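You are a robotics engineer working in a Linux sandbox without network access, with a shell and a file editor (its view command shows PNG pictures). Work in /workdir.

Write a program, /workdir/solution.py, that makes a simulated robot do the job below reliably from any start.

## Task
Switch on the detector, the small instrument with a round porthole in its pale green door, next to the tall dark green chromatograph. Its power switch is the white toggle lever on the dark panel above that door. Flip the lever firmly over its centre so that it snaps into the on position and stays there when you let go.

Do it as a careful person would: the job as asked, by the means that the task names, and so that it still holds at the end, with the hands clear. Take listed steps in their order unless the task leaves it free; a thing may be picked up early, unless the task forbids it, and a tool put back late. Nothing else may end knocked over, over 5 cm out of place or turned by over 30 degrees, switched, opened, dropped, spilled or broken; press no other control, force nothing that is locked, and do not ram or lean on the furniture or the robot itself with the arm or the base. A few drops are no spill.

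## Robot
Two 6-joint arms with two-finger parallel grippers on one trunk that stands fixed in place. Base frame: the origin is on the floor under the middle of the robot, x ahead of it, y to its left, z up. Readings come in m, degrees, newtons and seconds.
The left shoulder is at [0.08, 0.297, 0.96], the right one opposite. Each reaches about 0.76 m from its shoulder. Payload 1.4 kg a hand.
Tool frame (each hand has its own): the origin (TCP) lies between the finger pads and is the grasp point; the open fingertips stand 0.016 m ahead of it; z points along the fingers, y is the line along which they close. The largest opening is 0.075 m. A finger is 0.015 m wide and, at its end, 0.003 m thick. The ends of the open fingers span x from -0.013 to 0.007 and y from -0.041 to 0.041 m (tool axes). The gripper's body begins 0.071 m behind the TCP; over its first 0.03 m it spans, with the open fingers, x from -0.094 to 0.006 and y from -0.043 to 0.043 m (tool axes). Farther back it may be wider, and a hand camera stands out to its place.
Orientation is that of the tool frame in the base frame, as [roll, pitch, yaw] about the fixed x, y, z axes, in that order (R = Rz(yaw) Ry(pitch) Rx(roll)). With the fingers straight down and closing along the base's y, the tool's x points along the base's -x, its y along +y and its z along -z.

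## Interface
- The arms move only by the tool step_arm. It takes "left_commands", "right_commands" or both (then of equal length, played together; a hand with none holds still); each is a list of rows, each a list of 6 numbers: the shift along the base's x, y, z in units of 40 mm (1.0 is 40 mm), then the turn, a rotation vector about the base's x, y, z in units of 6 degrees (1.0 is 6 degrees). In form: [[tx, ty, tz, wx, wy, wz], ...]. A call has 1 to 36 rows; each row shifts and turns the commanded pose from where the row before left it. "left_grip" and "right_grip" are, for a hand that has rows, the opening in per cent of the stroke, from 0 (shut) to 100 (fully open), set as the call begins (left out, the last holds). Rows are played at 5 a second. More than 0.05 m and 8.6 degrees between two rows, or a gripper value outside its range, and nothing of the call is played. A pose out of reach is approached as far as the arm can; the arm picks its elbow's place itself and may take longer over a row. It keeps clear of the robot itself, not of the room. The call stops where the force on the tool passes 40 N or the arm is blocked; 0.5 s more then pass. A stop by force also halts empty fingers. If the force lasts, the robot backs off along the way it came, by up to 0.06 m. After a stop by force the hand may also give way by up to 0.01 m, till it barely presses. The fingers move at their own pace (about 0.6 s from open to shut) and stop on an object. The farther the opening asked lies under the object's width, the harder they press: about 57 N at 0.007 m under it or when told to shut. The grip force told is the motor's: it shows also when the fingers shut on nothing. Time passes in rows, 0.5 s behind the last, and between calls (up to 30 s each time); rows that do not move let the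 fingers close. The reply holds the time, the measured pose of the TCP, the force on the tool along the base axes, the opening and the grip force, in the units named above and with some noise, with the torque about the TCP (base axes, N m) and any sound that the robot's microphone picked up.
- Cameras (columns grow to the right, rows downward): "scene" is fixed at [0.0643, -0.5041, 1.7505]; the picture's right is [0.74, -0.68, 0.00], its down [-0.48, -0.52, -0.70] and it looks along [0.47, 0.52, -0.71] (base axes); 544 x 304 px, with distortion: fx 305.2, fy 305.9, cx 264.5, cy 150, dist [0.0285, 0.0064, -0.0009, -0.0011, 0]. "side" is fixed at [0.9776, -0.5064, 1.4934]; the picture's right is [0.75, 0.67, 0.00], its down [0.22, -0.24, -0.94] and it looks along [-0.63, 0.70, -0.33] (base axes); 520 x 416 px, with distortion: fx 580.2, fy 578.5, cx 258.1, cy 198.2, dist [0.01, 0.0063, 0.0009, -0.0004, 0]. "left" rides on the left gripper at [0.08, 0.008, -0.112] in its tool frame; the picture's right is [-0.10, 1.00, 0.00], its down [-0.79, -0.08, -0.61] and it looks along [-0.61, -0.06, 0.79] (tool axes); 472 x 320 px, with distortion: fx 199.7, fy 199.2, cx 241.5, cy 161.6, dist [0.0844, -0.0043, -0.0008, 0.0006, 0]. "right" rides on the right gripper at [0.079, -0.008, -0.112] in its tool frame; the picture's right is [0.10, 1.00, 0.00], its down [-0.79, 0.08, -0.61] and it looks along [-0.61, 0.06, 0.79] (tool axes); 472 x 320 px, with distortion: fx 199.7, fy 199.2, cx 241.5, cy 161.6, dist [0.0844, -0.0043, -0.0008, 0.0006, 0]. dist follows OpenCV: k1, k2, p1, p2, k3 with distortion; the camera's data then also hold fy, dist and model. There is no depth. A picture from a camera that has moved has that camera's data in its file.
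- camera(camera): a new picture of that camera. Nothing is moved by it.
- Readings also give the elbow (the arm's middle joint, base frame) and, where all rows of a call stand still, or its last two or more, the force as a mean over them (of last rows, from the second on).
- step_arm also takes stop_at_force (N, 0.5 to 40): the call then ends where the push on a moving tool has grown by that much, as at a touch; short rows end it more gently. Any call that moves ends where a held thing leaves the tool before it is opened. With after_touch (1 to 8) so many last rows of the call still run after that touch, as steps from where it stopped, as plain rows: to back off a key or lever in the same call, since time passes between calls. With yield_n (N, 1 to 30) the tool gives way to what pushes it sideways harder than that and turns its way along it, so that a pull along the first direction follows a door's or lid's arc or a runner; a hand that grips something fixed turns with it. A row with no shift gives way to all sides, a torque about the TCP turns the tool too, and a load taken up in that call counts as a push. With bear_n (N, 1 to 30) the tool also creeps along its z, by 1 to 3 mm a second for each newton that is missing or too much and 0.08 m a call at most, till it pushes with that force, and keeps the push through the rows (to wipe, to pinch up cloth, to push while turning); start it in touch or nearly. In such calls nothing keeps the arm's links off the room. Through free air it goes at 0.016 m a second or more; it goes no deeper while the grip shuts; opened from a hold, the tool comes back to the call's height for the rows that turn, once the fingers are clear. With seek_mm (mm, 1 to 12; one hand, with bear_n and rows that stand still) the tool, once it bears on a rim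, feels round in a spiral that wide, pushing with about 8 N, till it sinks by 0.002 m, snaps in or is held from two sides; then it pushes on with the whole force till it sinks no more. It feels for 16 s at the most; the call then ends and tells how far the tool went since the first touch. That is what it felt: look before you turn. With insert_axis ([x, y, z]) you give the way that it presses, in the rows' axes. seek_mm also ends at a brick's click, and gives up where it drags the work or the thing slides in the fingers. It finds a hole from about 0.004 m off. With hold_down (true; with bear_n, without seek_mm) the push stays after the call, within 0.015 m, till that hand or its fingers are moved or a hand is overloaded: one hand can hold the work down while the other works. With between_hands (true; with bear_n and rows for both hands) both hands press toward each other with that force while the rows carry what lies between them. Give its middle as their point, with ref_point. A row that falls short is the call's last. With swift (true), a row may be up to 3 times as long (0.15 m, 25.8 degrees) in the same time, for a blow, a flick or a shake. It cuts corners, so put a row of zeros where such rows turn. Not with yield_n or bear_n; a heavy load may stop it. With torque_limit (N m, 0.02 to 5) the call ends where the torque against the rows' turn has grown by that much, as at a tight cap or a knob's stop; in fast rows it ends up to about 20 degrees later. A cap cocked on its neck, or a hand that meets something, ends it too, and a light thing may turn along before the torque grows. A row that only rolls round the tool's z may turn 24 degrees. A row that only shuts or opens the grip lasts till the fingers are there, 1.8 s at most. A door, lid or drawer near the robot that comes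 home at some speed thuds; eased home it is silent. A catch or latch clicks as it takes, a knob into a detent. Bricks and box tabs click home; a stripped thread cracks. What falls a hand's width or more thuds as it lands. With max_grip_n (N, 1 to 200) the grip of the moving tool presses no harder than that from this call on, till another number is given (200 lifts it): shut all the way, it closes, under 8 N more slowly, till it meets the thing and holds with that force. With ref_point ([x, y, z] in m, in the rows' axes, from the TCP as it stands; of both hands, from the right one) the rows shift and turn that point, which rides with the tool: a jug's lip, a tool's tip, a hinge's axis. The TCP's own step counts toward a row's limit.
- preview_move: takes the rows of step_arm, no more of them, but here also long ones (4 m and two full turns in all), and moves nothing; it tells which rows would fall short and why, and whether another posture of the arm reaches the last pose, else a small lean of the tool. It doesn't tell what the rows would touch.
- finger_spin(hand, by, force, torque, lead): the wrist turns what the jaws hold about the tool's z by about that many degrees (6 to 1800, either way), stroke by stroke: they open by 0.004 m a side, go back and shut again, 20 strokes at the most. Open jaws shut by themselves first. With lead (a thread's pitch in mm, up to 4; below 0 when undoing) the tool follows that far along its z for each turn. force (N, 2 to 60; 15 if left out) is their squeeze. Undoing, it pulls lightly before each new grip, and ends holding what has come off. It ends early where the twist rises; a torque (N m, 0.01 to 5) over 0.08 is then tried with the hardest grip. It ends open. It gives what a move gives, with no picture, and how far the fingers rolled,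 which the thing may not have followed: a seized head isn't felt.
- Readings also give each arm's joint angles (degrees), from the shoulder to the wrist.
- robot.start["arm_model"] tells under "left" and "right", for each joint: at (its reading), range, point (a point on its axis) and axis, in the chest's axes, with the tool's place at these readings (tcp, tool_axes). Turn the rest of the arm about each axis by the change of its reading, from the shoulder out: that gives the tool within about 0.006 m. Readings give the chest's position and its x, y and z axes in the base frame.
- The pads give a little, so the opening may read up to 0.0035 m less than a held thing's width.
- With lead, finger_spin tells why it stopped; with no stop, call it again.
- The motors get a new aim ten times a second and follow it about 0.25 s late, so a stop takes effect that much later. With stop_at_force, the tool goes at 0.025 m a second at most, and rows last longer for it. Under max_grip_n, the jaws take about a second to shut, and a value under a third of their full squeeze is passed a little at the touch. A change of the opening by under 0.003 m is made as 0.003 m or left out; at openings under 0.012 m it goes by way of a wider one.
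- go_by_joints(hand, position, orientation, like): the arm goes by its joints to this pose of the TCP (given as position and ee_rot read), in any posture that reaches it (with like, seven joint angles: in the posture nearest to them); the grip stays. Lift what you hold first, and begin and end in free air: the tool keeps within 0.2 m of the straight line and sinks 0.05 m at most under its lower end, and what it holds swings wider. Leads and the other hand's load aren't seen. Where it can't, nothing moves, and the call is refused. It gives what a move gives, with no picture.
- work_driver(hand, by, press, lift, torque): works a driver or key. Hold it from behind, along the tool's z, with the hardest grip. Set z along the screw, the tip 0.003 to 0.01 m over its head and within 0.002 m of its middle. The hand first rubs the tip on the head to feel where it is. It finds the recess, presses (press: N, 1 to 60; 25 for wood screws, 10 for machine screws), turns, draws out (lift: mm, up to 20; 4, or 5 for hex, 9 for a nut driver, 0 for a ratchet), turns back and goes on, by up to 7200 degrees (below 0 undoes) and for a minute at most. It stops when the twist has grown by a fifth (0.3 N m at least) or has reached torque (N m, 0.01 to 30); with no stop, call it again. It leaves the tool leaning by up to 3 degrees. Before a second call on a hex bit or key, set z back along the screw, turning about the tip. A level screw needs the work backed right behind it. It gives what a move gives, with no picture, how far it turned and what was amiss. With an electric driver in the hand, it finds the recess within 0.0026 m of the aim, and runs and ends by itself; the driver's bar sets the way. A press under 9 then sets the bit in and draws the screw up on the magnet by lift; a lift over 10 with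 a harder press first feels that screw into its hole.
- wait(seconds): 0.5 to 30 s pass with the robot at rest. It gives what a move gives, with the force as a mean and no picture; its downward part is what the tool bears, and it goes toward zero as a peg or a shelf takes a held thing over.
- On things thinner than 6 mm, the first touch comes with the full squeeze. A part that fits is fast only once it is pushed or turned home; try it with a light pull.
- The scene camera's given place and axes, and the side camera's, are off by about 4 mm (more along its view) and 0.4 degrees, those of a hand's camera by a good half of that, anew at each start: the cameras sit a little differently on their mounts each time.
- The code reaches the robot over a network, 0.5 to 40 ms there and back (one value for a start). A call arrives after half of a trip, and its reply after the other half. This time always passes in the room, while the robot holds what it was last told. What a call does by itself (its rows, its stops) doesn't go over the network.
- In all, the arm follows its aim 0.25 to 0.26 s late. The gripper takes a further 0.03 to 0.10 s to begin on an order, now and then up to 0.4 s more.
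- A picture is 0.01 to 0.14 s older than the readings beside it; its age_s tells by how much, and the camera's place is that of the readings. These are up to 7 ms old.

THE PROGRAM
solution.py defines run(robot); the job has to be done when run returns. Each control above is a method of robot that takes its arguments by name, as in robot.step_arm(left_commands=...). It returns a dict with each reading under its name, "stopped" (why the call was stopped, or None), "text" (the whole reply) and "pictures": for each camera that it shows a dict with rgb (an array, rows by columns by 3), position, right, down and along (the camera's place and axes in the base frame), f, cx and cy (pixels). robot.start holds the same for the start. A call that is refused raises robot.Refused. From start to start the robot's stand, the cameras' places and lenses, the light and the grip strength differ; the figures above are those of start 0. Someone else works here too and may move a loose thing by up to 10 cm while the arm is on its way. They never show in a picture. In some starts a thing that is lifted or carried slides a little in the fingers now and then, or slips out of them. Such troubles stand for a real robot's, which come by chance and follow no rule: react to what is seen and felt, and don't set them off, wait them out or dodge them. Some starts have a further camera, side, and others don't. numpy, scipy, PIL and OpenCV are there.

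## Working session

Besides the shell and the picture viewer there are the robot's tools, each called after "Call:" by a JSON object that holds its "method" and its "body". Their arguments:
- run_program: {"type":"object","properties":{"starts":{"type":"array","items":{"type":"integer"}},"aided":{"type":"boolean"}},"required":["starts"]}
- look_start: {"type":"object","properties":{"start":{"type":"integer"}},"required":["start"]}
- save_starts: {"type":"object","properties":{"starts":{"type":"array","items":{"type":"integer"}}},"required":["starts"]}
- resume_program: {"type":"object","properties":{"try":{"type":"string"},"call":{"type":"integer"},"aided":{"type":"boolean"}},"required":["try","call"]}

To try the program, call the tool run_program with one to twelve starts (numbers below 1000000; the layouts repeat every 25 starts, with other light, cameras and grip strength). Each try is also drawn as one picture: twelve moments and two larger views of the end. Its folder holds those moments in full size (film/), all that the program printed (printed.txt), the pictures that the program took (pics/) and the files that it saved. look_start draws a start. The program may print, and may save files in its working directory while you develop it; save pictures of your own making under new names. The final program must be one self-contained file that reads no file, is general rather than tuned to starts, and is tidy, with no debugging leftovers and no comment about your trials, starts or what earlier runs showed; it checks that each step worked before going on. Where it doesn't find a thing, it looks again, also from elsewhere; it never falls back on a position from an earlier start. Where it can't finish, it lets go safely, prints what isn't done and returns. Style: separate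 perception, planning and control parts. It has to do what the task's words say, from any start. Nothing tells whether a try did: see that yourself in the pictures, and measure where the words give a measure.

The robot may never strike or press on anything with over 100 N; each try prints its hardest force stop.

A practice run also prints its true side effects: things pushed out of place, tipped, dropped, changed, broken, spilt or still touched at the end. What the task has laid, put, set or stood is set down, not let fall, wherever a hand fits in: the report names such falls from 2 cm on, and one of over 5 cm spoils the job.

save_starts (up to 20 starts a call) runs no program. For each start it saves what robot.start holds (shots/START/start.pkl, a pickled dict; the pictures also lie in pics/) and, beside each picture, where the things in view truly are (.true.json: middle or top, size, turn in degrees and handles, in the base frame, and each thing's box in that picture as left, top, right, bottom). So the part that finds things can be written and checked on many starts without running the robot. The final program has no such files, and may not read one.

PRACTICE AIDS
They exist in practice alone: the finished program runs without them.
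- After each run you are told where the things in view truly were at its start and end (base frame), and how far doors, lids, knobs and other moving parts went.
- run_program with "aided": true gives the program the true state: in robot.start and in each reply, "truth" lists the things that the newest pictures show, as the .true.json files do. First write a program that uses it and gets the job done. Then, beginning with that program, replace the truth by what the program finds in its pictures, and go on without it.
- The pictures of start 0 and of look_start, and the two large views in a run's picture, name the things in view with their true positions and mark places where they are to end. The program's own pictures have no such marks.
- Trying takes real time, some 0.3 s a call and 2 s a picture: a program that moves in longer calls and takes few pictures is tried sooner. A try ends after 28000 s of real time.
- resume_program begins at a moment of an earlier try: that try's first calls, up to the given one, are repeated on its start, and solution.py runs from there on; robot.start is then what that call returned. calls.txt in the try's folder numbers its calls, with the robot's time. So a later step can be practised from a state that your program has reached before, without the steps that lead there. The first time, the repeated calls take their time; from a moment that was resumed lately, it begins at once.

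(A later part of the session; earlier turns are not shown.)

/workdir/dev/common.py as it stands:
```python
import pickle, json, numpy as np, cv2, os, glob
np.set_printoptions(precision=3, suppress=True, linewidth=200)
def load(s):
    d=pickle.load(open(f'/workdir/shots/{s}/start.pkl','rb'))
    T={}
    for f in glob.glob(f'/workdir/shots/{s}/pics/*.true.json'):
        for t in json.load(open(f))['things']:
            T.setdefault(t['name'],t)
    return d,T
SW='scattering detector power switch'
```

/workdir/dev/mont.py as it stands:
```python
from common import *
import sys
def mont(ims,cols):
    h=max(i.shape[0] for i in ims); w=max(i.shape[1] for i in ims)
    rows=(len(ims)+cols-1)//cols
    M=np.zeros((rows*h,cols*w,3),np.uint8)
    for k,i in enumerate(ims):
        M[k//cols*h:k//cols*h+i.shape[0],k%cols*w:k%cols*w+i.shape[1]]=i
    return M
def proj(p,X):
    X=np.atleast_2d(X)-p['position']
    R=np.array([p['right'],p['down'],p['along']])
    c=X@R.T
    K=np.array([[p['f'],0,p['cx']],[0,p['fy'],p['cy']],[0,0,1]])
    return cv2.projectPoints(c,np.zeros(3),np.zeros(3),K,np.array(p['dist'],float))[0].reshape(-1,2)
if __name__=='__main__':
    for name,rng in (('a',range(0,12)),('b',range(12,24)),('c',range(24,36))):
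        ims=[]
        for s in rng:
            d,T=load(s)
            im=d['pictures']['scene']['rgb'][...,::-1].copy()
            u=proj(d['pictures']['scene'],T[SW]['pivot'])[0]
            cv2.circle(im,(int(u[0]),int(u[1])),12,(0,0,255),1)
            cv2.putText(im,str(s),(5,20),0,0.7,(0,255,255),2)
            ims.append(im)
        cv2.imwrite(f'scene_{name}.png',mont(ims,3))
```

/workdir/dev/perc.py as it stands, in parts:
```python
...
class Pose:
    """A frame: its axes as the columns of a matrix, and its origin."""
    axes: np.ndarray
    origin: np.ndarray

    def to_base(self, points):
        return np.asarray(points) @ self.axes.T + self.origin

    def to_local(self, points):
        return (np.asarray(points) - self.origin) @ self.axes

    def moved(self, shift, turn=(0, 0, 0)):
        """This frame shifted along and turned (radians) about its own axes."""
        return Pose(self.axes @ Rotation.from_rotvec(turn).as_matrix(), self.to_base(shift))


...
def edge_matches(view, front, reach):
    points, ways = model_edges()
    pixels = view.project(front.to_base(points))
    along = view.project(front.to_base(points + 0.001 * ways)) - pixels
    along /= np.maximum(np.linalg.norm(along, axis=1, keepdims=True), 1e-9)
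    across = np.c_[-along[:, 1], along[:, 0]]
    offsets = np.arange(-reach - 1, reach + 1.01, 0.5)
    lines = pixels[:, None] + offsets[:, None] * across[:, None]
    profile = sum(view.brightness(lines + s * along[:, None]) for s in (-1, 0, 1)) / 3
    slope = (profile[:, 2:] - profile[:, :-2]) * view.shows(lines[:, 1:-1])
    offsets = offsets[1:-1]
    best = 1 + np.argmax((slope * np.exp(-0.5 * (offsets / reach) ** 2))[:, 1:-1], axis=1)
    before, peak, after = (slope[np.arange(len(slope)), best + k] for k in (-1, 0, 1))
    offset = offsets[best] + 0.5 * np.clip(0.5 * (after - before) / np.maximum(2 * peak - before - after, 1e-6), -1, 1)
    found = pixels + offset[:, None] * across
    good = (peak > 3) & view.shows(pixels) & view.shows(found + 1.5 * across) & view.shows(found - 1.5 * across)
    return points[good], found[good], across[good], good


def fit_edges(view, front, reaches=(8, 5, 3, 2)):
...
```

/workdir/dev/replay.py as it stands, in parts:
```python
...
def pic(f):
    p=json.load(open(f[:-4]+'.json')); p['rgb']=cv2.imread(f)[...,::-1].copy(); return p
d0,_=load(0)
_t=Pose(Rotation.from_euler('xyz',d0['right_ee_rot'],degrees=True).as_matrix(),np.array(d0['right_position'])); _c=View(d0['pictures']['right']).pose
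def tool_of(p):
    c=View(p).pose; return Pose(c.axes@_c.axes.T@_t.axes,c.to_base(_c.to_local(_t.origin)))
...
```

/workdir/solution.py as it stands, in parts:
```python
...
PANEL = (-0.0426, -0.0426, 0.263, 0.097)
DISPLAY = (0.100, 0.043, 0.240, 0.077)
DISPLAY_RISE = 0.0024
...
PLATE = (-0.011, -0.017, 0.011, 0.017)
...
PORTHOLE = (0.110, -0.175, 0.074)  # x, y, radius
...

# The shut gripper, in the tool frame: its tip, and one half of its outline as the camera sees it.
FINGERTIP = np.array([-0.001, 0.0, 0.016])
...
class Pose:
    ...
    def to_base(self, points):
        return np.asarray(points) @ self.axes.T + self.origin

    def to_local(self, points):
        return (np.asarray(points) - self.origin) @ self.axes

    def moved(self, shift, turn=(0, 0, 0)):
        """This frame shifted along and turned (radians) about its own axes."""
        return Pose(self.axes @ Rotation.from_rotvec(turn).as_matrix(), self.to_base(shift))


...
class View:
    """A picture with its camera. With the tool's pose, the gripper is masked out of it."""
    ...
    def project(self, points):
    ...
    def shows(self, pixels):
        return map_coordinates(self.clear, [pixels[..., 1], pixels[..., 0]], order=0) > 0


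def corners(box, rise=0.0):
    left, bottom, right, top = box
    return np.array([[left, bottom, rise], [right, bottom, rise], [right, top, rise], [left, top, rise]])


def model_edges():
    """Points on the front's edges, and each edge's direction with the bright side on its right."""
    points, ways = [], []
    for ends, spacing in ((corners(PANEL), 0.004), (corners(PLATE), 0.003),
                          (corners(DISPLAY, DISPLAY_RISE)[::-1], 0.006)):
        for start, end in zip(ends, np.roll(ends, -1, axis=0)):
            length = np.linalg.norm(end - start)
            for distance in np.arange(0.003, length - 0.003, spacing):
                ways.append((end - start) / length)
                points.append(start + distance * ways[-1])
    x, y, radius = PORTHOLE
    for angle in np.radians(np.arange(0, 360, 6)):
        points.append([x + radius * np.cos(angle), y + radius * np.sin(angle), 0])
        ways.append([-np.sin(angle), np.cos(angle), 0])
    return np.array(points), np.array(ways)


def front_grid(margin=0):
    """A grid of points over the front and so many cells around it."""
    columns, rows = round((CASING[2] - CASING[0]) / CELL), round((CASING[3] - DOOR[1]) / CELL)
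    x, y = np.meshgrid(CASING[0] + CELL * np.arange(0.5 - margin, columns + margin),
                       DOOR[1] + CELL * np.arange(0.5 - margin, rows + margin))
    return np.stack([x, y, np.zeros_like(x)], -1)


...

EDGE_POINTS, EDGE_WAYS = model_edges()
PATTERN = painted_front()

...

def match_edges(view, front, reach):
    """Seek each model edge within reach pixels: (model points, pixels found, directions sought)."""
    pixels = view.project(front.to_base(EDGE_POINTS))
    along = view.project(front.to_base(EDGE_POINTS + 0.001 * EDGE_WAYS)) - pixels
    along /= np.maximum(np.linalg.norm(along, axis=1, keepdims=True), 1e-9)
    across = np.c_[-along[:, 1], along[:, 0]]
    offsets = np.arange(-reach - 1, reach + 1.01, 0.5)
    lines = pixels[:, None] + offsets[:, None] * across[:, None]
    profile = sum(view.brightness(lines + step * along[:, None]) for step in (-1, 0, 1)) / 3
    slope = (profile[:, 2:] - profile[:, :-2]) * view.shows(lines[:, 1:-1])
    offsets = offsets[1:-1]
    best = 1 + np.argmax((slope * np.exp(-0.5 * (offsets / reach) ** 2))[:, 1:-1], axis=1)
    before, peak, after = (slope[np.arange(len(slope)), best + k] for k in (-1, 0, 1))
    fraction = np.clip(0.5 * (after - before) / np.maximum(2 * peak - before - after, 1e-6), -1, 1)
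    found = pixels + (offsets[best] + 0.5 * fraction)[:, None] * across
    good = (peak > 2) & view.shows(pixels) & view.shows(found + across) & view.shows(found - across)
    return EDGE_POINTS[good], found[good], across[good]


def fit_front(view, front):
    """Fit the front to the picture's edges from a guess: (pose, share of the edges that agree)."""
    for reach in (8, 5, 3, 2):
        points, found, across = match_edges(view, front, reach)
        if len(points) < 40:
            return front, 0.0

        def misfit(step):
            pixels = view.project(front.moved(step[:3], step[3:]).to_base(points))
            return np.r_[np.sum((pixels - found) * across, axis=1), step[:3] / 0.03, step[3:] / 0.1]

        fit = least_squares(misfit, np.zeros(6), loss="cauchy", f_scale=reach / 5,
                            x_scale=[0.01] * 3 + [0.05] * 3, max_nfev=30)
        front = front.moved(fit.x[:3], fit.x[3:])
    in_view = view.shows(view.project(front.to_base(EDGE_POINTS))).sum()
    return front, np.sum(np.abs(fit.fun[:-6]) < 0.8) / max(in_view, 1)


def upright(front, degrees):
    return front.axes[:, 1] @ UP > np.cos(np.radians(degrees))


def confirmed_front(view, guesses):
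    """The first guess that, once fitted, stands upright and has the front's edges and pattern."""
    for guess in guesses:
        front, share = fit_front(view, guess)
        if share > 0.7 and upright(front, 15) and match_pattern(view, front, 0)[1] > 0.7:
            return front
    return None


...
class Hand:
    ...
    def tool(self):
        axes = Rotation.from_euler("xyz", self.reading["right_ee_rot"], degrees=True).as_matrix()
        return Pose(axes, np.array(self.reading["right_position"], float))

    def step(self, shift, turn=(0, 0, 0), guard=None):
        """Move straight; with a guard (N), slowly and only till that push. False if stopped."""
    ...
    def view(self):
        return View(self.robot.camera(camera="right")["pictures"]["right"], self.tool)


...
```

```bash
cd /workdir/dev; python3 -c "
from replay import *
ims=[];im2=[]
for s in range(1,7):
    fs=sorted(glob.glob(f'../runs/006_start{s}/pics/*_right.png'))
    ims.append(cv2.imread(fs[1]))
for s in (1,3,5):
    fs=sorted(glob.glob(f'../runs/006_start{s}/pics/*_right.png'))
    im2.append(cv2.resize(cv2.imread(fs[3])[120:280,160:317],None,fx=3,fy=3,interpolation=cv2.INTER_CUBIC))
a=mont(ims,3); b=mont(im2,3)
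b=cv2.copyMakeBorder(b,0,0,0,a.shape[1]-b.shape[1],0)
cv2.imwrite('t.png',np.vstack([a,b]))
"
```

```text
(no output)
```

View /workdir/dev/t.png

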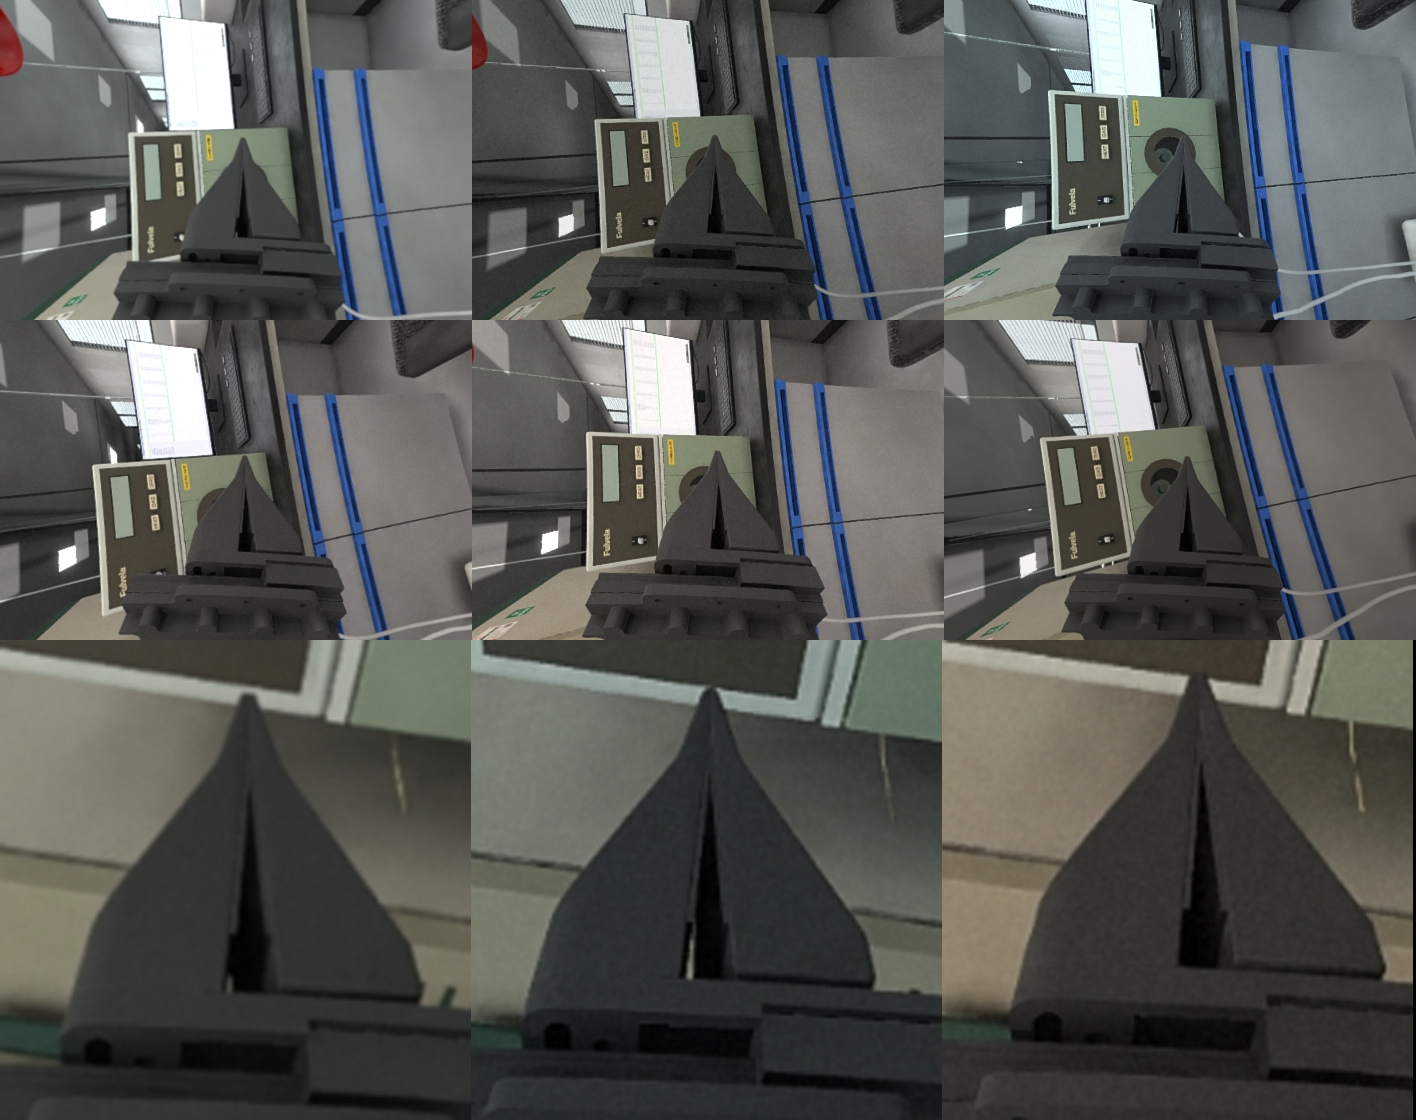

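```bash
cd /workdir; python3 - <<'E'
s=open('solution.py').read()
a=s.index("def model_edges():"); b=s.index("def front_grid(")
s=s[:a]+'''def path_edges(path, spacing, gap=0.002):
    """Points along a path's straight pieces, each with the path's direction: rows of (point, way)."""
    edges = []
    for start, end in zip(path[:-1], path[1:]):
        length = np.linalg.norm(end - start)
        way = (end - start) / length
        count = max(int(length / spacing), 1)
        edges += [(start + way * length * (i + 0.5) / count, way) for i in range(count)]
    return np.array(edges)


def front_edges():
    """The front's edges, each running with its bright side on the right."""
    x, y, radius = PORTHOLE
    angles = np.linspace(0, 2 * np.pi, 61)
    ring = np.c_[x + radius * np.cos(angles), y + radius * np.sin(angles), 0 * angles]
    loop = [0, 1, 2, 3, 0]
    return np.vstack([path_edges(corners(PANEL)[loop], 0.004), path_edges(corners(PLATE)[loop], 0.003),
                      path_edges(corners(DISPLAY, DISPLAY_RISE)[loop[::-1]], 0.006), path_edges(ring, 0.006)])


def mirrored(half):
    """An outline of the gripper from one half of it, anticlockwise as its camera sees it."""
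    return np.array(half[::-1] + [(x, -y, z) for x, y, z in half])


'''+s[b:]
s=s.replace("def path_edges(path, spacing, gap=0.002):","def path_edges(path, spacing):")
s=s.replace("EDGE_POINTS, EDGE_WAYS = model_edges()\n","FRONT_EDGES = front_edges()\nFINGER_EDGES = path_edges(mirrored(FINGER_OUTLINE), 0.0012)\n")
s=s.replace('''def match_edges(view, front, reach):''','''def match_edges(view, edges, pose, reach):''')
s=s.replace('''    pixels = view.project(front.to_base(EDGE_POINTS))
    along = view.project(front.to_base(EDGE_POINTS + 0.001 * EDGE_WAYS)) - pixels''','''    points, ways = edges[:, 0], edges[:, 1]
    pixels = view.project(pose.to_base(points))
    along = view.project(pose.to_base(points + 0.001 * ways)) - pixels''')
s=s.replace("return EDGE_POINTS[good], found","return points[good], found")
a=s.index("def fit_front("); b=s.index("def upright(")
s=s[:a]+'''def fit_edges(view, edges, pose, reaches, play):
    """Fit a model to the picture from a guess: (pose, share of its edges in view that agree).

    play is how far the guess may be off, in metres and in radians.
    """
    play = np.repeat(play, 3)
    for reach in reaches:
        points, found, across = match_edges(view, edges, pose, reach)
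        if len(points) < 40:
            return pose, 0.0

        def misfit(step):
            pixels = view.project(pose.moved(step[:3], step[3:]).to_base(points))
            return np.r_[np.sum((pixels - found) * across, axis=1), step / play]

        fit = least_squares(misfit, np.zeros(6), loss="cauchy", f_scale=reach / 5, x_scale=play, max_nfev=30)
        pose = pose.moved(fit.x[:3], fit.x[3:])
    in_view = view.shows(view.project(pose.to_base(edges[:, 0]))).sum()
    return pose, np.sum(np.abs(fit.fun[:-6]) < 0.8) / max(in_view, 1)


def finger_offset(view, tool):
    """How far the shut fingers are seen from where the camera's data put them, in tool axes."""
    seen, share = fit_edges(view, FINGER_EDGES, tool, (16, 10, 6, 4, 2), (0.01, 0.0002))
    offset = tool.to_local(seen.origin)
    print("   fingers", np.round(offset * 1000, 1), round(share, 2))  # DEBUG
    return offset if share > 0.75 and np.linalg.norm(offset) < 0.012 else None


'''+s[b:]
s=s.replace("front, share = fit_front(view, guess)","front, share = fit_edges(view, FRONT_EDGES, guess, (8, 5, 3, 2), (0.03, 0.1))")
s=s.replace('''# The shut gripper,''','''FINGER_OUTLINE = [(0.004, 0.0015, 0.016), (0.003, 0.006, -0.008), (0.0, 0.025, -0.05), (0.0, 0.026, -0.06)]
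# The shut gripper,''')
open('solution.py','w').write(s)
E
cd dev; cat > fing.py <<'E'
from replay import *
import io,contextlib
p=pic(sorted(glob.glob('../runs/006_start3/pics/*_right.png'))[3]); tool=tool_of(p); v=View(p)
pairs=[((242,137),(238,137)),((248.7,161.7),(230.3,161.7)),((288.7,215),(188,210.7)),((294.7,233),(181,228))]
for r,l in pairs:
    f=lambda X:np.r_[v.project(tool.to_base(X))-r,v.project(tool.to_base(X*[1,-1,1]))-l, (X[0]-.002)/.01]
    o=least_squares(f,[0,.01,-.03]); print(o.x*1000,o.fun)
    for z in (.016,0,-.01,-.04,-.05,-.06):
        g=lambda X:np.r_[v.project(tool.to_base([X[0],X[1]+X[2],z]))-r,v.project(tool.to_base([X[0],-X[1]+X[2],z]))-l]
        o=least_squares(g,[0,.01,0]); print('    z',z,o.x*1000)
E
python3 fing.py
```

```text
[-8.428  1.711 36.281] [ 0.511  0.171  0.538 -0.162 -1.043]
    z 0.016 [ 3.499  1.477 -1.41 ]
    z 0 [12.938  1.293 -2.17 ]
    z -0.01 [18.838  1.178 -2.644]
    z -0.04 [36.537  0.833 -4.068]
    z -0.05 [42.437  0.718 -4.542]
    z -0.06 [48.337  0.603 -5.017]
[-10.496   6.779   4.207] [ 0.503  0.705  0.603 -0.69  -1.25 ]
    z 0.016 [-19.61    7.46    0.311]
    z 0 [-7.291  6.531 -0.663]
    z -0.01 [ 0.408  5.95  -1.271]
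    z -0.04 [23.506  4.207 -3.097]
    z -0.05 [31.205  3.626 -3.705]
    z -0.06 [38.904  3.045 -4.314]
[-11.035  27.903 -41.518] [ 0.373  0.972  0.467 -0.937 -1.304]
    z 0.016 [-84.322  50.519   5.662]
    z 0 [-63.941  44.225   4.022]
    z -0.01 [-51.203  40.291   2.996]
    z -0.04 [-12.989  28.49   -0.079]
    z -0.05 [-0.25  24.556 -1.104]
    z -0.06 [12.488 20.622 -2.13 ]
[-11.853  29.183 -51.857] [ 0.387  0.748  0.443 -0.717 -1.385]
    z 0.016 [-113.974   61.856    7.952]
    z 0 [-89.899  54.15    6.026]
    z -0.01 [-74.852  49.333   4.823]
    z -0.04 [-29.711  34.883   1.212]
    z -0.05 [-14.664  30.067   0.008]
    z -0.06 [ 0.383 25.25  -1.195]
```

```bash
cd /workdir/dev; cat > ba2.py <<'E'
from replay import *
import sys
runs=sys.argv[1:]
X0=np.array(S.FINGER_OUTLINE if os.environ.get('CUR') else [(0.0035,0.0015,0.016),(0.0004,0.006,-0.010),(0.0,0.0246,-0.05),(0.0,0.0255,-0.06)])
cnt=np.array([8,36,20,2,20,36,8])
def edges(X):
    path=mirrored([tuple(x) for x in X]); E=[]
    for a,b,n in zip(path[:-1],path[1:],cnt):
        w=(b-a)/np.linalg.norm(b-a)
        E+=[(a+(b-a)*(i+.5)/n,w) for i in range(n)]
    return np.array(E)
data=[]
for k,r in enumerate(runs):
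    for f in sorted(glob.glob(r+'/pics/*_right.png'))[2:5]:
        p=pic(f); data.append((k,View(p),tool_of(p),p))
X=X0.copy(); off=np.zeros((len(runs),3))
for it in range(4):
    E=edges(X); M=[]
    for k,v,tool,_ in data:
        ps,sh=fit_edges(v,E,tool,(16,10,6,4,2),(0.01,0.0002))
        pts,found,across=match_edges(v,E,ps,2)
        idx=np.array([np.argmin(np.abs(E[:,0]-q).sum(1)) for q in pts])
        if sh>.6: M.append((k,v,tool,idx,found,across))
        if it==3: print(k,tool.to_local(ps.origin)*1000,round(sh,2))
    def res(x):
        X=x[:12].reshape(4,3); off=x[12:].reshape(-1,3); P=edges(X)[:,0]
        return np.concatenate([np.sum((v.project(tool.to_base(P[idx]+off[k]))-found)*across,1) for k,v,tool,idx,found,across in M]+[off.mean(0)/.0001,off.ravel()/.02,(X-X0).ravel()/.01,[(X[0,2]-.016)/.0001,(X[3,2]+.06)/.001]])
    o=least_squares(res,np.r_[X.ravel(),off.ravel()],loss='soft_l1',f_scale=.5,x_scale=.001)
    X=o.x[:12].reshape(4,3); off=o.x[12:].reshape(-1,3); print((X*1000).round(1).tolist(),np.median(abs(o.fun)))
print(off*1000,off.std(0)*1000)
ims=[]
for k,v,tool,p in data[1::3][:8]:
    im=cv2.resize(p['rgb'][120:260,165:315,::-1],None,fx=3,fy=3,interpolation=cv2.INTER_CUBIC)
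    for q in v.project(tool.to_base(edges(X)[:,0]+off[k])): cv2.circle(im,tuple(np.int32((q-[165,120]+.5)*3*8-4)),7,(0,0,255),-1,cv2.LINE_AA,3)
    ims.append(im)
cv2.imwrite('t.png',mont(ims,4))
E
python3 ba2.py ../runs/005_start0 ../runs/006_start*
```

```text
[[5.2, 1.5, 16.0], [4.2, 6.6, -10.2], [4.1, 23.2, -49.9], [8.6, 23.1, -59.9]] 0.13299484384272836
[[5.1, 1.6, 16.0], [3.7, 6.7, -9.9], [4.3, 23.2, -50.4], [8.8, 23.0, -60.0]] 0.11220101782678119
[[5.1, 1.6, 16.0], [3.7, 6.8, -9.8], [4.3, 23.2, -50.5], [8.9, 23.0, -59.9]] 0.10995046515722671
0 [-3.043 -1.325  2.573] 1.0
0 [-3.028 -1.27   2.557] 0.9
0 [-2.955 -1.251  2.451] 0.88
1 [-0.1    0.437 -2.88 ] 0.88
1 [-0.315  0.479 -2.429] 0.99
1 [-0.345  0.531 -2.409] 0.87
2 [ 1.001  0.489 -1.097] 0.88
2 [ 0.87   0.524 -0.864] 0.99
2 [ 0.805  0.629 -0.75 ] 0.92
3 [ 0.961 -1.784 -2.707] 0.89
3 [-1.165 -1.592  0.62 ] 0.99
3 [-1.28  -1.501  0.814] 0.98
4 [-3.051  2.274  5.182] 0.83
4 [ 0.332  1.812 -0.247] 0.99
4 [ 0.504  1.876 -0.496] 0.82
5 [ 7.142  1.501 -5.028] 0.91
5 [ 5.545  1.723 -2.369] 0.99
5 [ 5.305  1.812 -2.009] 0.89
6 [-0.722  0.746  0.255] 0.89
6 [-0.784  0.79   0.359] 0.99
6 [-0.919  0.856  0.621] 0.93
[[5.1, 1.6, 16.0], [3.6, 6.8, -9.8], [4.3, 23.2, -50.6], [8.8, 23.0, -60.0]] 0.1110560257930584
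[[-3.137 -1.258  2.708]
 [-0.466  0.513 -2.243]
 [ 0.88   0.564 -0.856]
 [-1.327 -1.542  0.911]
 [-0.216  1.941  0.658]
 [ 5.258  1.786 -1.887]
 [-0.983  0.82   0.694]] [2.428 1.255 1.621]
```

View /workdir/dev/t.png

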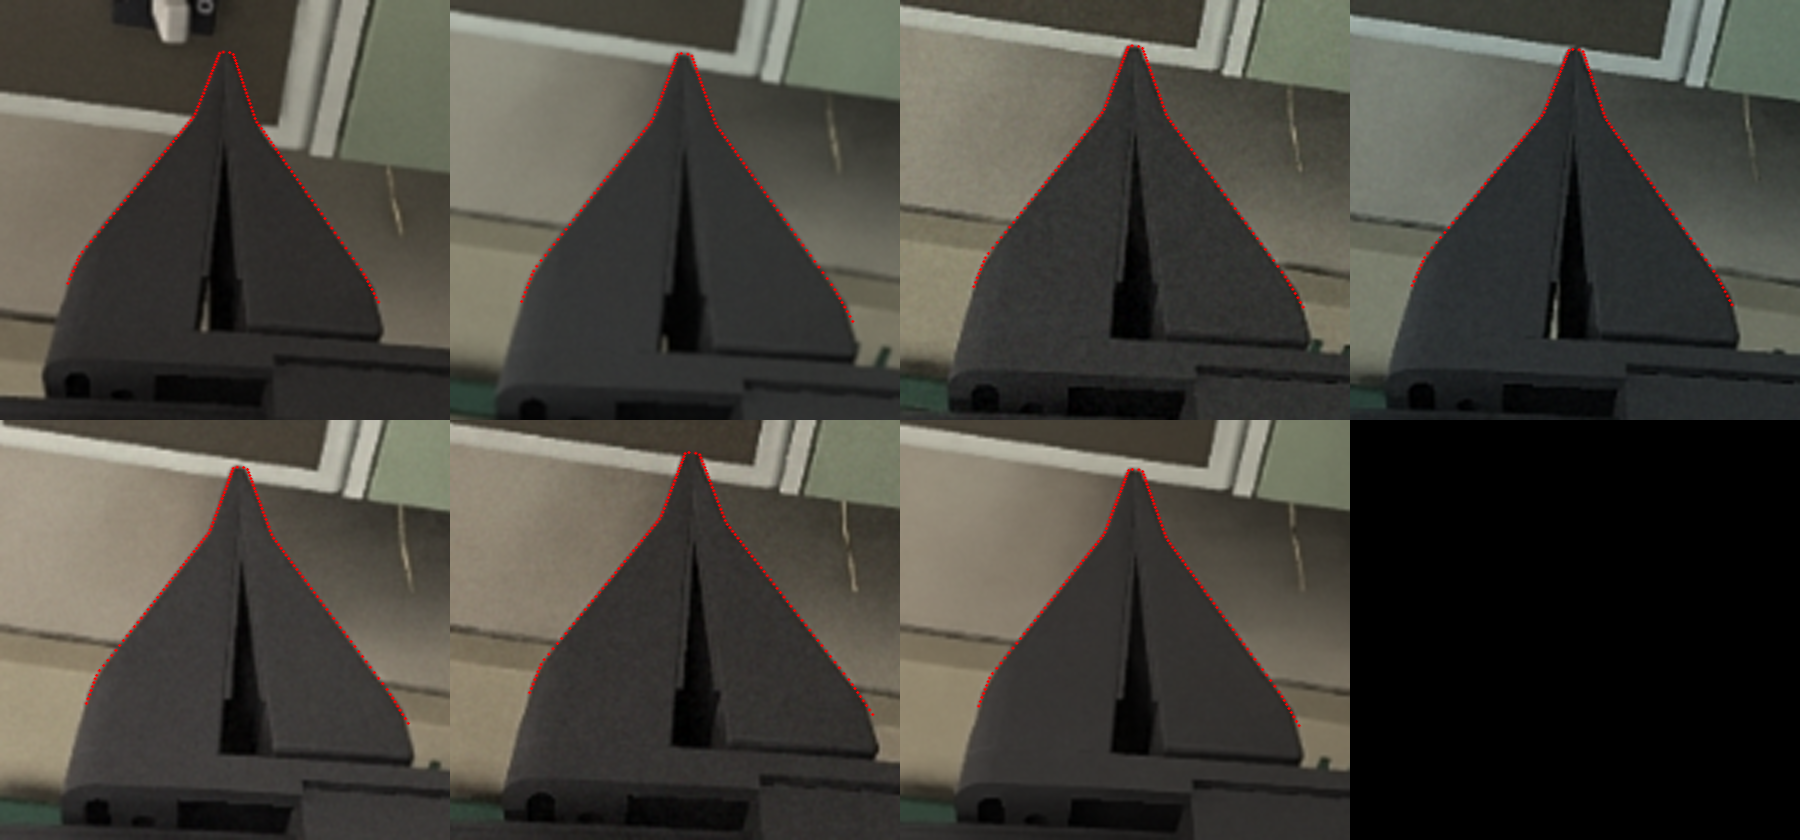

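```bash
cd /workdir; cat > solution.py <<'E'
"""Switch on the detector: lift its toggle lever with the shut fingers of the right hand.

The arm's readings can be off by more than the lever's size, so the fingertip is steered by the
hand's camera, against a model of the detector's front that is fitted anew to every picture.
"""
from dataclasses import dataclass

import cv2
import numpy as np
from scipy.ndimage import map_coordinates
from scipy.optimize import least_squares
from scipy.signal import correlate
from scipy.spatial.transform import Rotation

UP = np.array([0.0, 0.0, 1.0])

# The shape of the detector's front, in metres from the lever's pivot: x to the right, y up and
# z out of the panel. Boxes are (left, bottom, right, top).
CASING = (-0.053, -0.065, 0.273, 0.106)
PANEL = (-0.0426, -0.0432, 0.263, 0.0964)
DISPLAY = (0.100, 0.0424, 0.240, 0.0764)
DISPLAY_RISE = 0.0024
KEYS = [(x - 0.018, -0.014, x + 0.018, 0.004) for x in (0.12, 0.17, 0.22)]
LOGO = (-0.024, 0.063, 0.036, 0.076)
PLATE = (-0.011, -0.0173, 0.011, 0.0167)
DOOR = (-0.053, -0.325, 0.273, -0.065)
PORTHOLE = (0.110, -0.1753, 0.074)  # x, y, radius
LEVER = (0.012, 0.007, 0.024)  # width, thickness, length

# The shape of the shut gripper in the tool frame: its tip, and one half of its outline as the
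# hand's camera sees it, from the tip backward.
FINGERTIP = np.array([0.0, 0.0, 0.016])
FINGER_OUTLINE = [(0.0051, 0.0016, 0.016), (0.0036, 0.0068, -0.0098), (0.0043, 0.0232, -0.0506),
                  (0.0088, 0.0230, -0.0600)]
BODY_OUTLINE = [(0.004, 0.027, -0.070), (0.004, 0.042, -0.072), (-0.010, 0.046, -0.110)]


class Unfinished(Exception):
    """A step did not work; the message tells which."""


@dataclass
class Pose:
    """A frame: its axes as the columns of a matrix, and its origin."""
    axes: np.ndarray
    origin: np.ndarray

    def to_base(self, points):
        return np.asarray(points) @ self.axes.T + self.origin

    def to_local(self, points):
        return (np.asarray(points) - self.origin) @ self.axes

    def moved(self, shift, turn=(0, 0, 0)):
        """This frame shifted along and turned (radians) about its own axes."""
        return Pose(self.axes @ Rotation.from_rotvec(turn).as_matrix(), self.to_base(shift))


# ------------------------------------------------------------------------ perception: models

CELL = 0.003  # grain of the front's painted pattern, m


def corners(box, rise=0.0):
    left, bottom, right, top = box
    return np.array([[left, bottom, rise], [right, bottom, rise], [right, top, rise], [left, top, rise]])


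def mirrored(half):
    """An outline of the gripper from one half of it, anticlockwise as its camera sees it."""
    return np.array(half[::-1] + [(x, -y, z) for x, y, z in half])


def path_edges(path, spacing):
    """Rows of (point, direction) along a path that has the brighter side on its right."""
    edges = []
    for start, end in zip(path[:-1], path[1:]):
        length = np.linalg.norm(end - start)
        count = max(int(length / spacing), 1)
        edges += [(start + (end - start) * (i + 0.5) / count, (end - start) / length) for i in range(count)]
    return np.array(edges)


def front_edges():
    """The edges of the panel, the switch's plate, the display and the porthole."""
    x, y, radius = PORTHOLE
    angles = np.linspace(0, 2 * np.pi, 61)
    ring = np.c_[x + radius * np.cos(angles), y + radius * np.sin(angles), 0 * angles]
    loop = [0, 1, 2, 3, 0]
    return np.vstack([path_edges(corners(PANEL)[loop], 0.004),
                      path_edges(corners(PLATE)[loop], 0.003),
                      path_edges(corners(DISPLAY, DISPLAY_RISE)[loop[::-1]], 0.006),
                      path_edges(ring, 0.006)])


def front_grid(margin=0):
    """A grid of points over the front and so many cells around it."""
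    columns, rows = round((CASING[2] - CASING[0]) / CELL), round((CASING[3] - DOOR[1]) / CELL)
    x, y = np.meshgrid(CASING[0] + CELL * np.arange(0.5 - margin, columns + margin),
                       DOOR[1] + CELL * np.arange(0.5 - margin, rows + margin))
    return np.stack([x, y, np.zeros_like(x)], -1)


def front_pattern():
    """The front's pattern of light and dark on that grid."""
    x, y, _ = np.moveaxis(front_grid(), -1, 0)
    shade = np.zeros(x.shape)
    parts = [(CASING, 0.72), (DOOR, 0.55), (PANEL, 0.26), (DISPLAY, 0.66), (LOGO, 0.45)]
    for (left, bottom, right, top), value in parts + [(key, 0.7) for key in KEYS]:
        shade[(x >= left) & (x <= right) & (y >= bottom) & (y <= top)] = value
    shade[np.hypot(x - PORTHOLE[0], y - PORTHOLE[1]) < PORTHOLE[2]] = 0.26
    return cv2.GaussianBlur(shade, (0, 0), 0.8)


FINGER_EDGES = path_edges(mirrored(FINGER_OUTLINE), 0.001)
FRONT_EDGES = front_edges()
FRONT_PATTERN = front_pattern()


# ---------------------------------------------------------------------- perception: pictures

class View:
    """A picture in grey, with its camera and a mask of the pixels that may be used."""

    def __init__(self, picture):
        axes = np.array([picture[name] for name in ("right", "down", "along")], float).T
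        self.pose = Pose(axes, np.array(picture["position"], float))
        self.matrix = np.array([[picture["f"], 0, picture["cx"]],
                                [0, picture.get("fy", picture["f"]), picture["cy"]],
                                [0, 0, 1]], float)
        self.dist = np.array(picture.get("dist", np.zeros(5)), float)
        grey = cv2.cvtColor(np.ascontiguousarray(picture["rgb"]), cv2.COLOR_RGB2GRAY)
        self.grey = cv2.GaussianBlur(grey.astype(np.float32), (0, 0), 0.7)
        self.clear = np.zeros(grey.shape, np.uint8)
        self.clear[2:-2, 2:-2] = 1

    def project(self, points):
        local = self.pose.to_local(points)
        x, y = np.moveaxis(local[..., :2] / np.maximum(local[..., 2:], 1e-3), -1, 0)
        k1, k2, p1, p2, k3 = self.dist
        r2 = np.minimum(x * x + y * y, 4.0)
        radial = 1 + r2 * (k1 + r2 * (k2 + r2 * k3))
        bent = np.stack([x * radial + 2 * p1 * x * y + p2 * (r2 + 2 * x * x),
                         y * radial + 2 * p2 * x * y + p1 * (r2 + 2 * y * y)], -1)
        return bent * np.diag(self.matrix)[:2] + self.matrix[:2, 2]

    def brightness(self, pixels):
        return map_coordinates(self.grey, [pixels[..., 1], pixels[..., 0]], order=1, mode="nearest")

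    def shows(self, pixels):
        return map_coordinates(self.clear, [pixels[..., 1], pixels[..., 0]], order=0) > 0

    def hide_gripper(self, tool):
        outline = self.project(tool.to_base(mirrored(FINGER_OUTLINE + BODY_OUTLINE)))
        polygon = [np.int32(outline.round())]
        cv2.fillPoly(self.clear, polygon, 0)
        cv2.polylines(self.clear, polygon, True, 0, thickness=4)


def match_edges(view, edges, pose, reach):
    """Seek each edge of a model within reach pixels: (its points, pixels found, directions sought)."""
    points, ways = edges[:, 0], edges[:, 1]
    pixels = view.project(pose.to_base(points))
    along = view.project(pose.to_base(points + 0.001 * ways)) - pixels
    along /= np.maximum(np.linalg.norm(along, axis=1, keepdims=True), 1e-9)
    across = np.c_[-along[:, 1], along[:, 0]]
    offsets = np.arange(-reach - 1, reach + 1.01, 0.5)
    lines = pixels[:, None] + offsets[:, None] * across[:, None]
    profile = sum(view.brightness(lines + step * along[:, None]) for step in (-1, 0, 1)) / 3
    slope = (profile[:, 2:] - profile[:, :-2]) * view.shows(lines[:, 1:-1])
    offsets = offsets[1:-1]
    best = 1 + np.argmax((slope * np.exp(-0.5 * (offsets / reach) ** 2))[:, 1:-1], axis=1)
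    before, peak, after = (slope[np.arange(len(slope)), best + k] for k in (-1, 0, 1))
    fraction = np.clip(0.5 * (after - before) / np.maximum(2 * peak - before - after, 1e-6), -1, 1)
    found = pixels + (offsets[best] + 0.5 * fraction)[:, None] * across
    good = (peak > 2) & view.shows(pixels) & view.shows(found + across) & view.shows(found - across)
    return points[good], found[good], across[good]


def fit_edges(view, edges, pose, reaches, play):
    """Fit a model to the picture from a guess: (pose, share of its edges in view that agree).

    play tells how far the guess may be off, in metres and in radians.
    """
    play = np.repeat(play, 3)
    for reach in reaches:
        points, found, across = match_edges(view, edges, pose, reach)
        if len(points) < 40:
            return pose, 0.0

        def misfit(step):
            pixels = view.project(pose.moved(step[:3], step[3:]).to_base(points))
            return np.r_[np.sum((pixels - found) * across, axis=1), step / play]

        fit = least_squares(misfit, np.zeros(6), loss="cauchy", f_scale=reach / 5, x_scale=play, max_nfev=30)
        pose = pose.moved(fit.x[:3], fit.x[3:])
    in_view = view.shows(view.project(pose.to_base(edges[:, 0]))).sum()
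    return pose, np.sum(np.abs(fit.fun[:-6]) < 0.8) / max(in_view, 1)


def match_pattern(view, front, margin=0):
    """Slide the front in its plane to where the picture is most like it: (pose, correlation)."""
    pixels = view.project(front.to_base(front_grid(margin)))
    seen = view.shows(pixels).astype(float)
    grey, pattern = view.brightness(pixels) * seen, FRONT_PATTERN
    ones = np.ones_like(pattern)
    pairs = (seen, ones), (grey, ones), (grey ** 2, ones), (seen, pattern), (seen, pattern ** 2), (grey, pattern)
    n, g, gg, p, pp, gp = (correlate(a, b, "valid", "fft") for a, b in pairs)
    n = np.maximum(n, 1)
    score = (gp - g * p / n) / np.sqrt(np.maximum((gg - g * g / n) * (pp - p * p / n), 1e-3))
    score[n < max(0.08 * pattern.size, 0.5 * n.max())] = 0
    row, column = np.unravel_index(np.argmax(score), score.shape)
    return front.moved([(column - margin) * CELL, (row - margin) * CELL, 0]), score[row, column]


def upright(front, degrees):
    return front.axes[:, 1] @ UP > np.cos(np.radians(degrees))


def confirmed_front(view, guesses):
    """The first guess that, once fitted, stands upright and has the front's edges and pattern."""
    for guess in guesses:
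        front, share = fit_edges(view, FRONT_EDGES, guess, (8, 5, 3, 2), (0.03, 0.1))
        if share > 0.7 and upright(front, 18) and match_pattern(view, front)[1] > 0.65:
            return front
    return None


def dark_quadrilaterals(view):
    """Four-cornered dark patches with something bright in them, anticlockwise as seen."""
    for level in np.geomspace(20, 190, 18):
        dark = np.uint8((view.grey < level) & (view.clear > 0))
        contours, tree = cv2.findContours(dark, cv2.RETR_CCOMP, cv2.CHAIN_APPROX_SIMPLE)
        for i, contour in enumerate(contours):
            area, (_, _, hole, parent) = cv2.contourArea(contour), tree[0, i]
            if area < 400 or parent >= 0 or hole < 0:
                continue
            hull = cv2.convexHull(contour)
            quad = cv2.approxPolyDP(hull, 0.03 * cv2.arcLength(hull, True), True)
            if len(quad) == 4 and area > 0.8 * cv2.contourArea(hull):
                yield np.float64(quad[::-1] if cv2.contourArea(quad, True) > 0 else quad)


def find_front(view):
    """Search the whole picture for the detector's front; None if it is not there."""
    guesses = []
    for quad in dark_quadrilaterals(view):
        for first in range(4):
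            _, turns, shifts, _ = cv2.solvePnPGeneric(corners(PANEL), np.roll(quad, first, axis=0),
                                                      view.matrix, view.dist, flags=cv2.SOLVEPNP_IPPE)
            for turn, shift in zip(turns, shifts):
                guess = Pose(view.pose.axes @ cv2.Rodrigues(turn)[0], view.pose.to_base(shift.ravel()))
                if np.isfinite(shift).all() and upright(guess, 25):
                    guesses.append(match_pattern(view, guess))
    guesses.sort(key=lambda guess: -guess[1])
    return confirmed_front(view, [guess for guess, score in guesses[:6] if score > 0.3])


def track_front(view, last):
    """The front near where it was last seen, or else anywhere in the picture; None if not seen."""
    return confirmed_front(view, [match_pattern(view, last, 25)[0], last]) or find_front(view)


def finger_offset(view, tool):
    """Where the shut fingers are seen from their reading, in tool axes; None unless seen sharply."""
    seen, share = fit_edges(view, FINGER_EDGES, tool, (16, 10, 6, 4, 2), (0.01, 0.0002))
    offset = tool.to_local(seen.origin)
    print("   fingers", np.round(offset * 1000, 1), round(share, 2), end="")  # DEBUG
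    return offset if share > 0.95 and np.linalg.norm(offset) < 0.012 else None


def lever_angle(view, front):
    """How far the white lever points above level, in degrees; None if it is not made out."""
    width, thickness, length = LEVER
    section = (-width / 2, -thickness / 2, width / 2, thickness / 2)
    block = np.vstack([corners(section), corners(section, length)])
    angles = np.arange(-30, 31, 2)
    shapes = np.zeros((len(angles),) + view.grey.shape, np.uint8)
    for shape, angle in zip(shapes, angles):
        pixels = view.project(front.moved([0, 0, 0], [-np.radians(angle), 0, 0]).to_base(block))
        cv2.fillConvexPoly(shape, cv2.convexHull(np.int32(pixels * 16)), 1, shift=4)
    around = (cv2.dilate(shapes.max(axis=0), np.ones((5, 5), np.uint8)) & view.clear) > 0
    if around.sum() < 40:
        return None
    grey, shapes = view.grey[around], shapes[:, around].astype(float)
    grey = np.minimum(grey, np.percentile(grey, 80))  # lit and shaded faces count alike
    grey, shapes = grey - grey.mean(), shapes - shapes.mean(axis=1, keepdims=True)
    scores = shapes @ grey / (np.linalg.norm(shapes, axis=1) * np.linalg.norm(grey) + 1e-9)
    lever_angle.score = scores.max()  # DEBUG
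    return int(angles[np.argmax(scores)]) if scores.max() > 0.5 else None


# ---------------------------------------------------------------------------------- planning

LOOKOUT = np.array([0.44, -0.30, 1.10])  # free air before the right shoulder
WORK_YAW, WORK_PITCH = -7, 5  # the fingers' lean from the panel's inward normal, degrees
ON_ANGLE = 12  # a lever this far above level has snapped over, degrees

# Places of the fingertip in the front's frame.
WELL_CLEAR = np.array([0.0, -0.024, 0.25])
NEAR_BY = np.array([0.0, -0.024, 0.11])
LEVER_VIEWS = np.array([[0.0, -0.024, 0.05], [-0.02, -0.04, 0.07], [0.02, -0.01, 0.09]])
BEFORE_LEVER = np.array([0.0, -0.024, 0.038])
UNDER_LEVER = np.array([0.0, -0.024, 0.008])
LIFT_AIM = np.array([0.0, 0.004, 0.017])
TRY_DEPTHS = (0.0, -0.002, 0.002)  # added to the last two places' z, try by try

FRICTION_LAG = 0.010  # so far the hand stays under a rising command without pressing, m


def sideways_axes(yaw, pitch):
    """Tool axes with the fingers at this heading and rise, one above the other, the camera right."""
    turn = Rotation.from_euler("ZY", [yaw, -pitch], degrees=True).as_matrix()
    return np.column_stack([-turn[:, 1], -turn[:, 2], turn[:, 0]])


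def search_poses():
    """Poses from which the hand's camera sweeps the room ahead, at two heights of view."""
    sweeps = (-15, (20, 40, 0, -20, -40)), (15, (-30, -10, 10, 30, 50))
    return [Pose(sideways_axes(yaw, pitch), LOOKOUT) for pitch, yaws in sweeps for yaw in yaws]


def work_pose(front, tip):
    """The tool's pose that faces the panel with the fingertip at this place of the front's frame."""
    facing = np.column_stack([-front.axes[:, 2], -front.axes[:, 0], front.axes[:, 1]])
    axes = facing @ sideways_axes(WORK_YAW, WORK_PITCH)
    return Pose(axes, front.to_base(tip) - axes @ FINGERTIP)


def level_axes(front):
    """The front's axes set truly upright, free of the tilt that the wrist's readings give it."""
    right = np.cross(UP, front.axes[:, 2])
    right /= np.linalg.norm(right)
    return np.column_stack([right, UP, np.cross(right, UP)])


def lift_stroke(tip, aim):
    """The next push on the lever. It draws outward too, along the arc, lest the finger wedge."""
    stroke = aim - tip
    stroke[1] = np.clip(stroke[1], 0.012, 0.022)
    return stroke


def turn_between(start, end):
    """The rotation vector, in degrees about the base's axes, from one pose to another."""
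    return Rotation.from_matrix(end.axes @ start.axes.T).as_rotvec(degrees=True)


def straight_rows(shift, turn, stride):
    """Equal rows for step_arm that add up to a shift (m) and a turn (degrees)."""
    count = int(np.ceil(max(np.linalg.norm(shift) / stride, np.linalg.norm(turn) / 6, 1)))
    return [(np.r_[shift / 0.04, turn / 6] / count).tolist()] * count


# ----------------------------------------------------------------------------------- control

GUARD_FORCE = 20  # N, ends a move near the panel


class Hand:
    """The right arm with its fingers shut, and its camera."""

    def __init__(self, robot):
        self.robot = robot
        self.reading = robot.start
        self.offset = None  # of the fingers from their reading, as the camera on its mount sees them

    @property
    def tool(self):
        axes = Rotation.from_euler("xyz", self.reading["right_ee_rot"], degrees=True).as_matrix()
        read = Pose(axes, np.array(self.reading["right_position"], float))
        return read if self.offset is None else read.moved(self.offset)

    def step(self, shift, turn, guarded=False):
        """Shift and turn the command, then settle. Returns why the move was stopped, or None."""
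        rows = straight_rows(shift, turn, 0.004 if guarded else 0.02)
        options = {"stop_at_force": GUARD_FORCE} if guarded else {}
        for first in range(0, len(rows), 34):
            try:
                self.reading = self.robot.step_arm(right_commands=rows[first:first + 34] + [[0.0] * 6] * 2,
                                                   right_grip=0, **options)
            except self.robot.Refused as refusal:
                raise Unfinished(f"a move was refused ({refusal})") from refusal
            r = self.reading  # DEBUG
            print("\nstep", np.round(np.array(shift) * 1000), "elbow", r["right_joint angles"][3], np.round(r.get("right_mean force", 0)), r["stopped"] or "", "click" * ("click" in r["text"]), end="")  # DEBUG
            if self.reading["stopped"]:
                break
        return self.reading["stopped"]

    def go(self, pose):
        """Travel through free air to a pose."""
        stopped = self.step(pose.origin - self.tool.origin, turn_between(self.tool, pose))
        if stopped:
            raise Unfinished(f"the arm was stopped on its way ({stopped})")
        if np.linalg.norm(pose.origin - self.tool.origin) > 0.04:
            raise Unfinished("the arm fell short of its place")

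    def view(self):
        """A new picture. The first one that shows the fingers sharply also gives their offset."""
        view = View(self.robot.camera(camera="right")["pictures"]["right"])
        if self.offset is None:
            self.offset = finger_offset(view, self.tool)
        view.hide_gripper(self.tool)
        return view


class SwitchJob:
    """The steps of the job. Each raises Unfinished where it has not worked."""

    def __init__(self, robot):
        self.robot = robot
        self.hand = Hand(robot)
        self.front = None

    @property
    def tip(self):
        """The fingertip in the front's frame."""
        return self.front.to_local(self.hand.tool.to_base(FINGERTIP))

    def search_views(self):
        for pose in search_poses():
            self.hand.go(pose)
            yield self.hand.view()
            for name in ("scene", "side"):
                if name in self.robot.start["pictures"]:
                    yield View(self.robot.camera(camera=name)["pictures"][name])

    def locate(self):
        """Find the detector's front with any camera."""
        self.front = None
        for view in self.search_views():
            self.front = find_front(view)
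            print(" search", self.front is not None, end="")  # DEBUG
            if self.front:
                return
        raise Unfinished("the detector was not found")

    def look(self):
        """Measure the front anew from the hand. Returns the lever's angle, or None."""
        for _ in range(2):
            view = self.hand.view()
            front = track_front(view, self.front)
            if front:
                self.front = front
                print("   tip", np.round(self.tip * 1000, 1), lever_angle(view, front), round(lever_angle.score, 2), end="")  # DEBUG
                return lever_angle(view, front)
        raise Unfinished("the detector's panel was lost from sight")

    def go(self, place):
        self.hand.go(work_pose(self.front, place))

    def nudge(self, shift):
        """A guarded move along the front's axes that keeps the fingers facing the panel."""
        turn = turn_between(self.hand.tool, work_pose(self.front, self.tip))
        return self.hand.step(level_axes(self.front) @ shift, turn, guarded=True)

    def steer(self, place, tolerance):
        """Bring the fingertip to a place by sight."""
        for _ in range(6):
            stopped = self.nudge(place - self.tip)
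            self.look()
            if np.all(np.abs(place - self.tip) < tolerance):
                return
            if stopped:
                break
        raise Unfinished("the fingertip could not be brought under the lever")

    def approach(self):
        for place in (WELL_CLEAR, NEAR_BY):
            self.go(place)
            self.look()

    def lever_is_on(self):
        """Look at the untouched lever, from one place after another till it is made out."""
        for place in LEVER_VIEWS:
            self.go(place)
            angle = self.look()
            if angle is not None:
                return angle > ON_ANGLE
        raise Unfinished("the lever could not be made out")

    def lift(self, aim):
        """Push the lever up till it is over or the finger is off it, then take the push away.

        The arm is soft, so the command has to rise well above the finger to give the force.
        """
        asked_height = self.hand.tool.origin[2]
        try:
            for _ in range(5):
                stroke = lift_stroke(self.tip, aim)
                if self.nudge(stroke):
                    break
                asked_height += stroke[1]
                angle = self.look()
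                snapped = angle is not None and angle > ON_ANGLE
                if snapped or self.tip[1] > aim[1] or self.tip[2] > LEVER[2]:
                    break
        finally:
            strain = asked_height - self.hand.tool.origin[2] - FRICTION_LAG
            if strain > 0:
                self.nudge([0, -strain, 0])

    def back_out(self):
        """Draw the fingers straight out from the panel, past the lever's end."""
        for _ in range(3):
            if self.tip[2] > BEFORE_LEVER[2]:
                return
            self.nudge([0, 0, LEVER_VIEWS[0, 2] + 0.01 - self.tip[2]])
        raise Unfinished("the fingers could not be drawn back from the panel")

    def switch_on(self, depth):
        """One try at the whole job."""
        self.locate()
        self.approach()
        if self.lever_is_on():
            return
        self.steer(BEFORE_LEVER, [0.003, 0.003, 0.005])
        self.steer(UNDER_LEVER + [0, 0, depth], [0.003, 0.005, 0.0025])
        self.lift(LIFT_AIM + [0, 0, depth])
        self.look()  # DEBUG
        self.back_out()
        self.look()  # DEBUG
        if not self.lever_is_on():
            raise Unfinished("the lever did not stay in the on position")

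    def withdraw(self):
        """Take the hand well clear of the detector. Returns whether that worked."""
        try:
            if self.front and self.tip[2] < WELL_CLEAR[2]:
                self.back_out()
                self.go(WELL_CLEAR)
        except Unfinished as trouble:
            print(f"The hand is not clear: {trouble}.")
            return False
        return True


def run(robot):
    job = SwitchJob(robot)
    for depth in TRY_DEPTHS:
        try:
            job.switch_on(depth)
        except Unfinished as trouble:
            print(f"Setback: {trouble}.")
            if not job.withdraw():
                break
        else:
            job.withdraw()
            print("The detector is switched on.")
            return
    print("Not done: the detector's lever was not seen in the on position.")
E
cat > dev/short.sh <<'E'
#!/bin/bash
for r in "$@"; do echo "== $r"; cut -c1-150 $r/printed.txt; done
E
chmod +x dev/short.sh; python3 -c "import solution"
```

```text
(no output)
```

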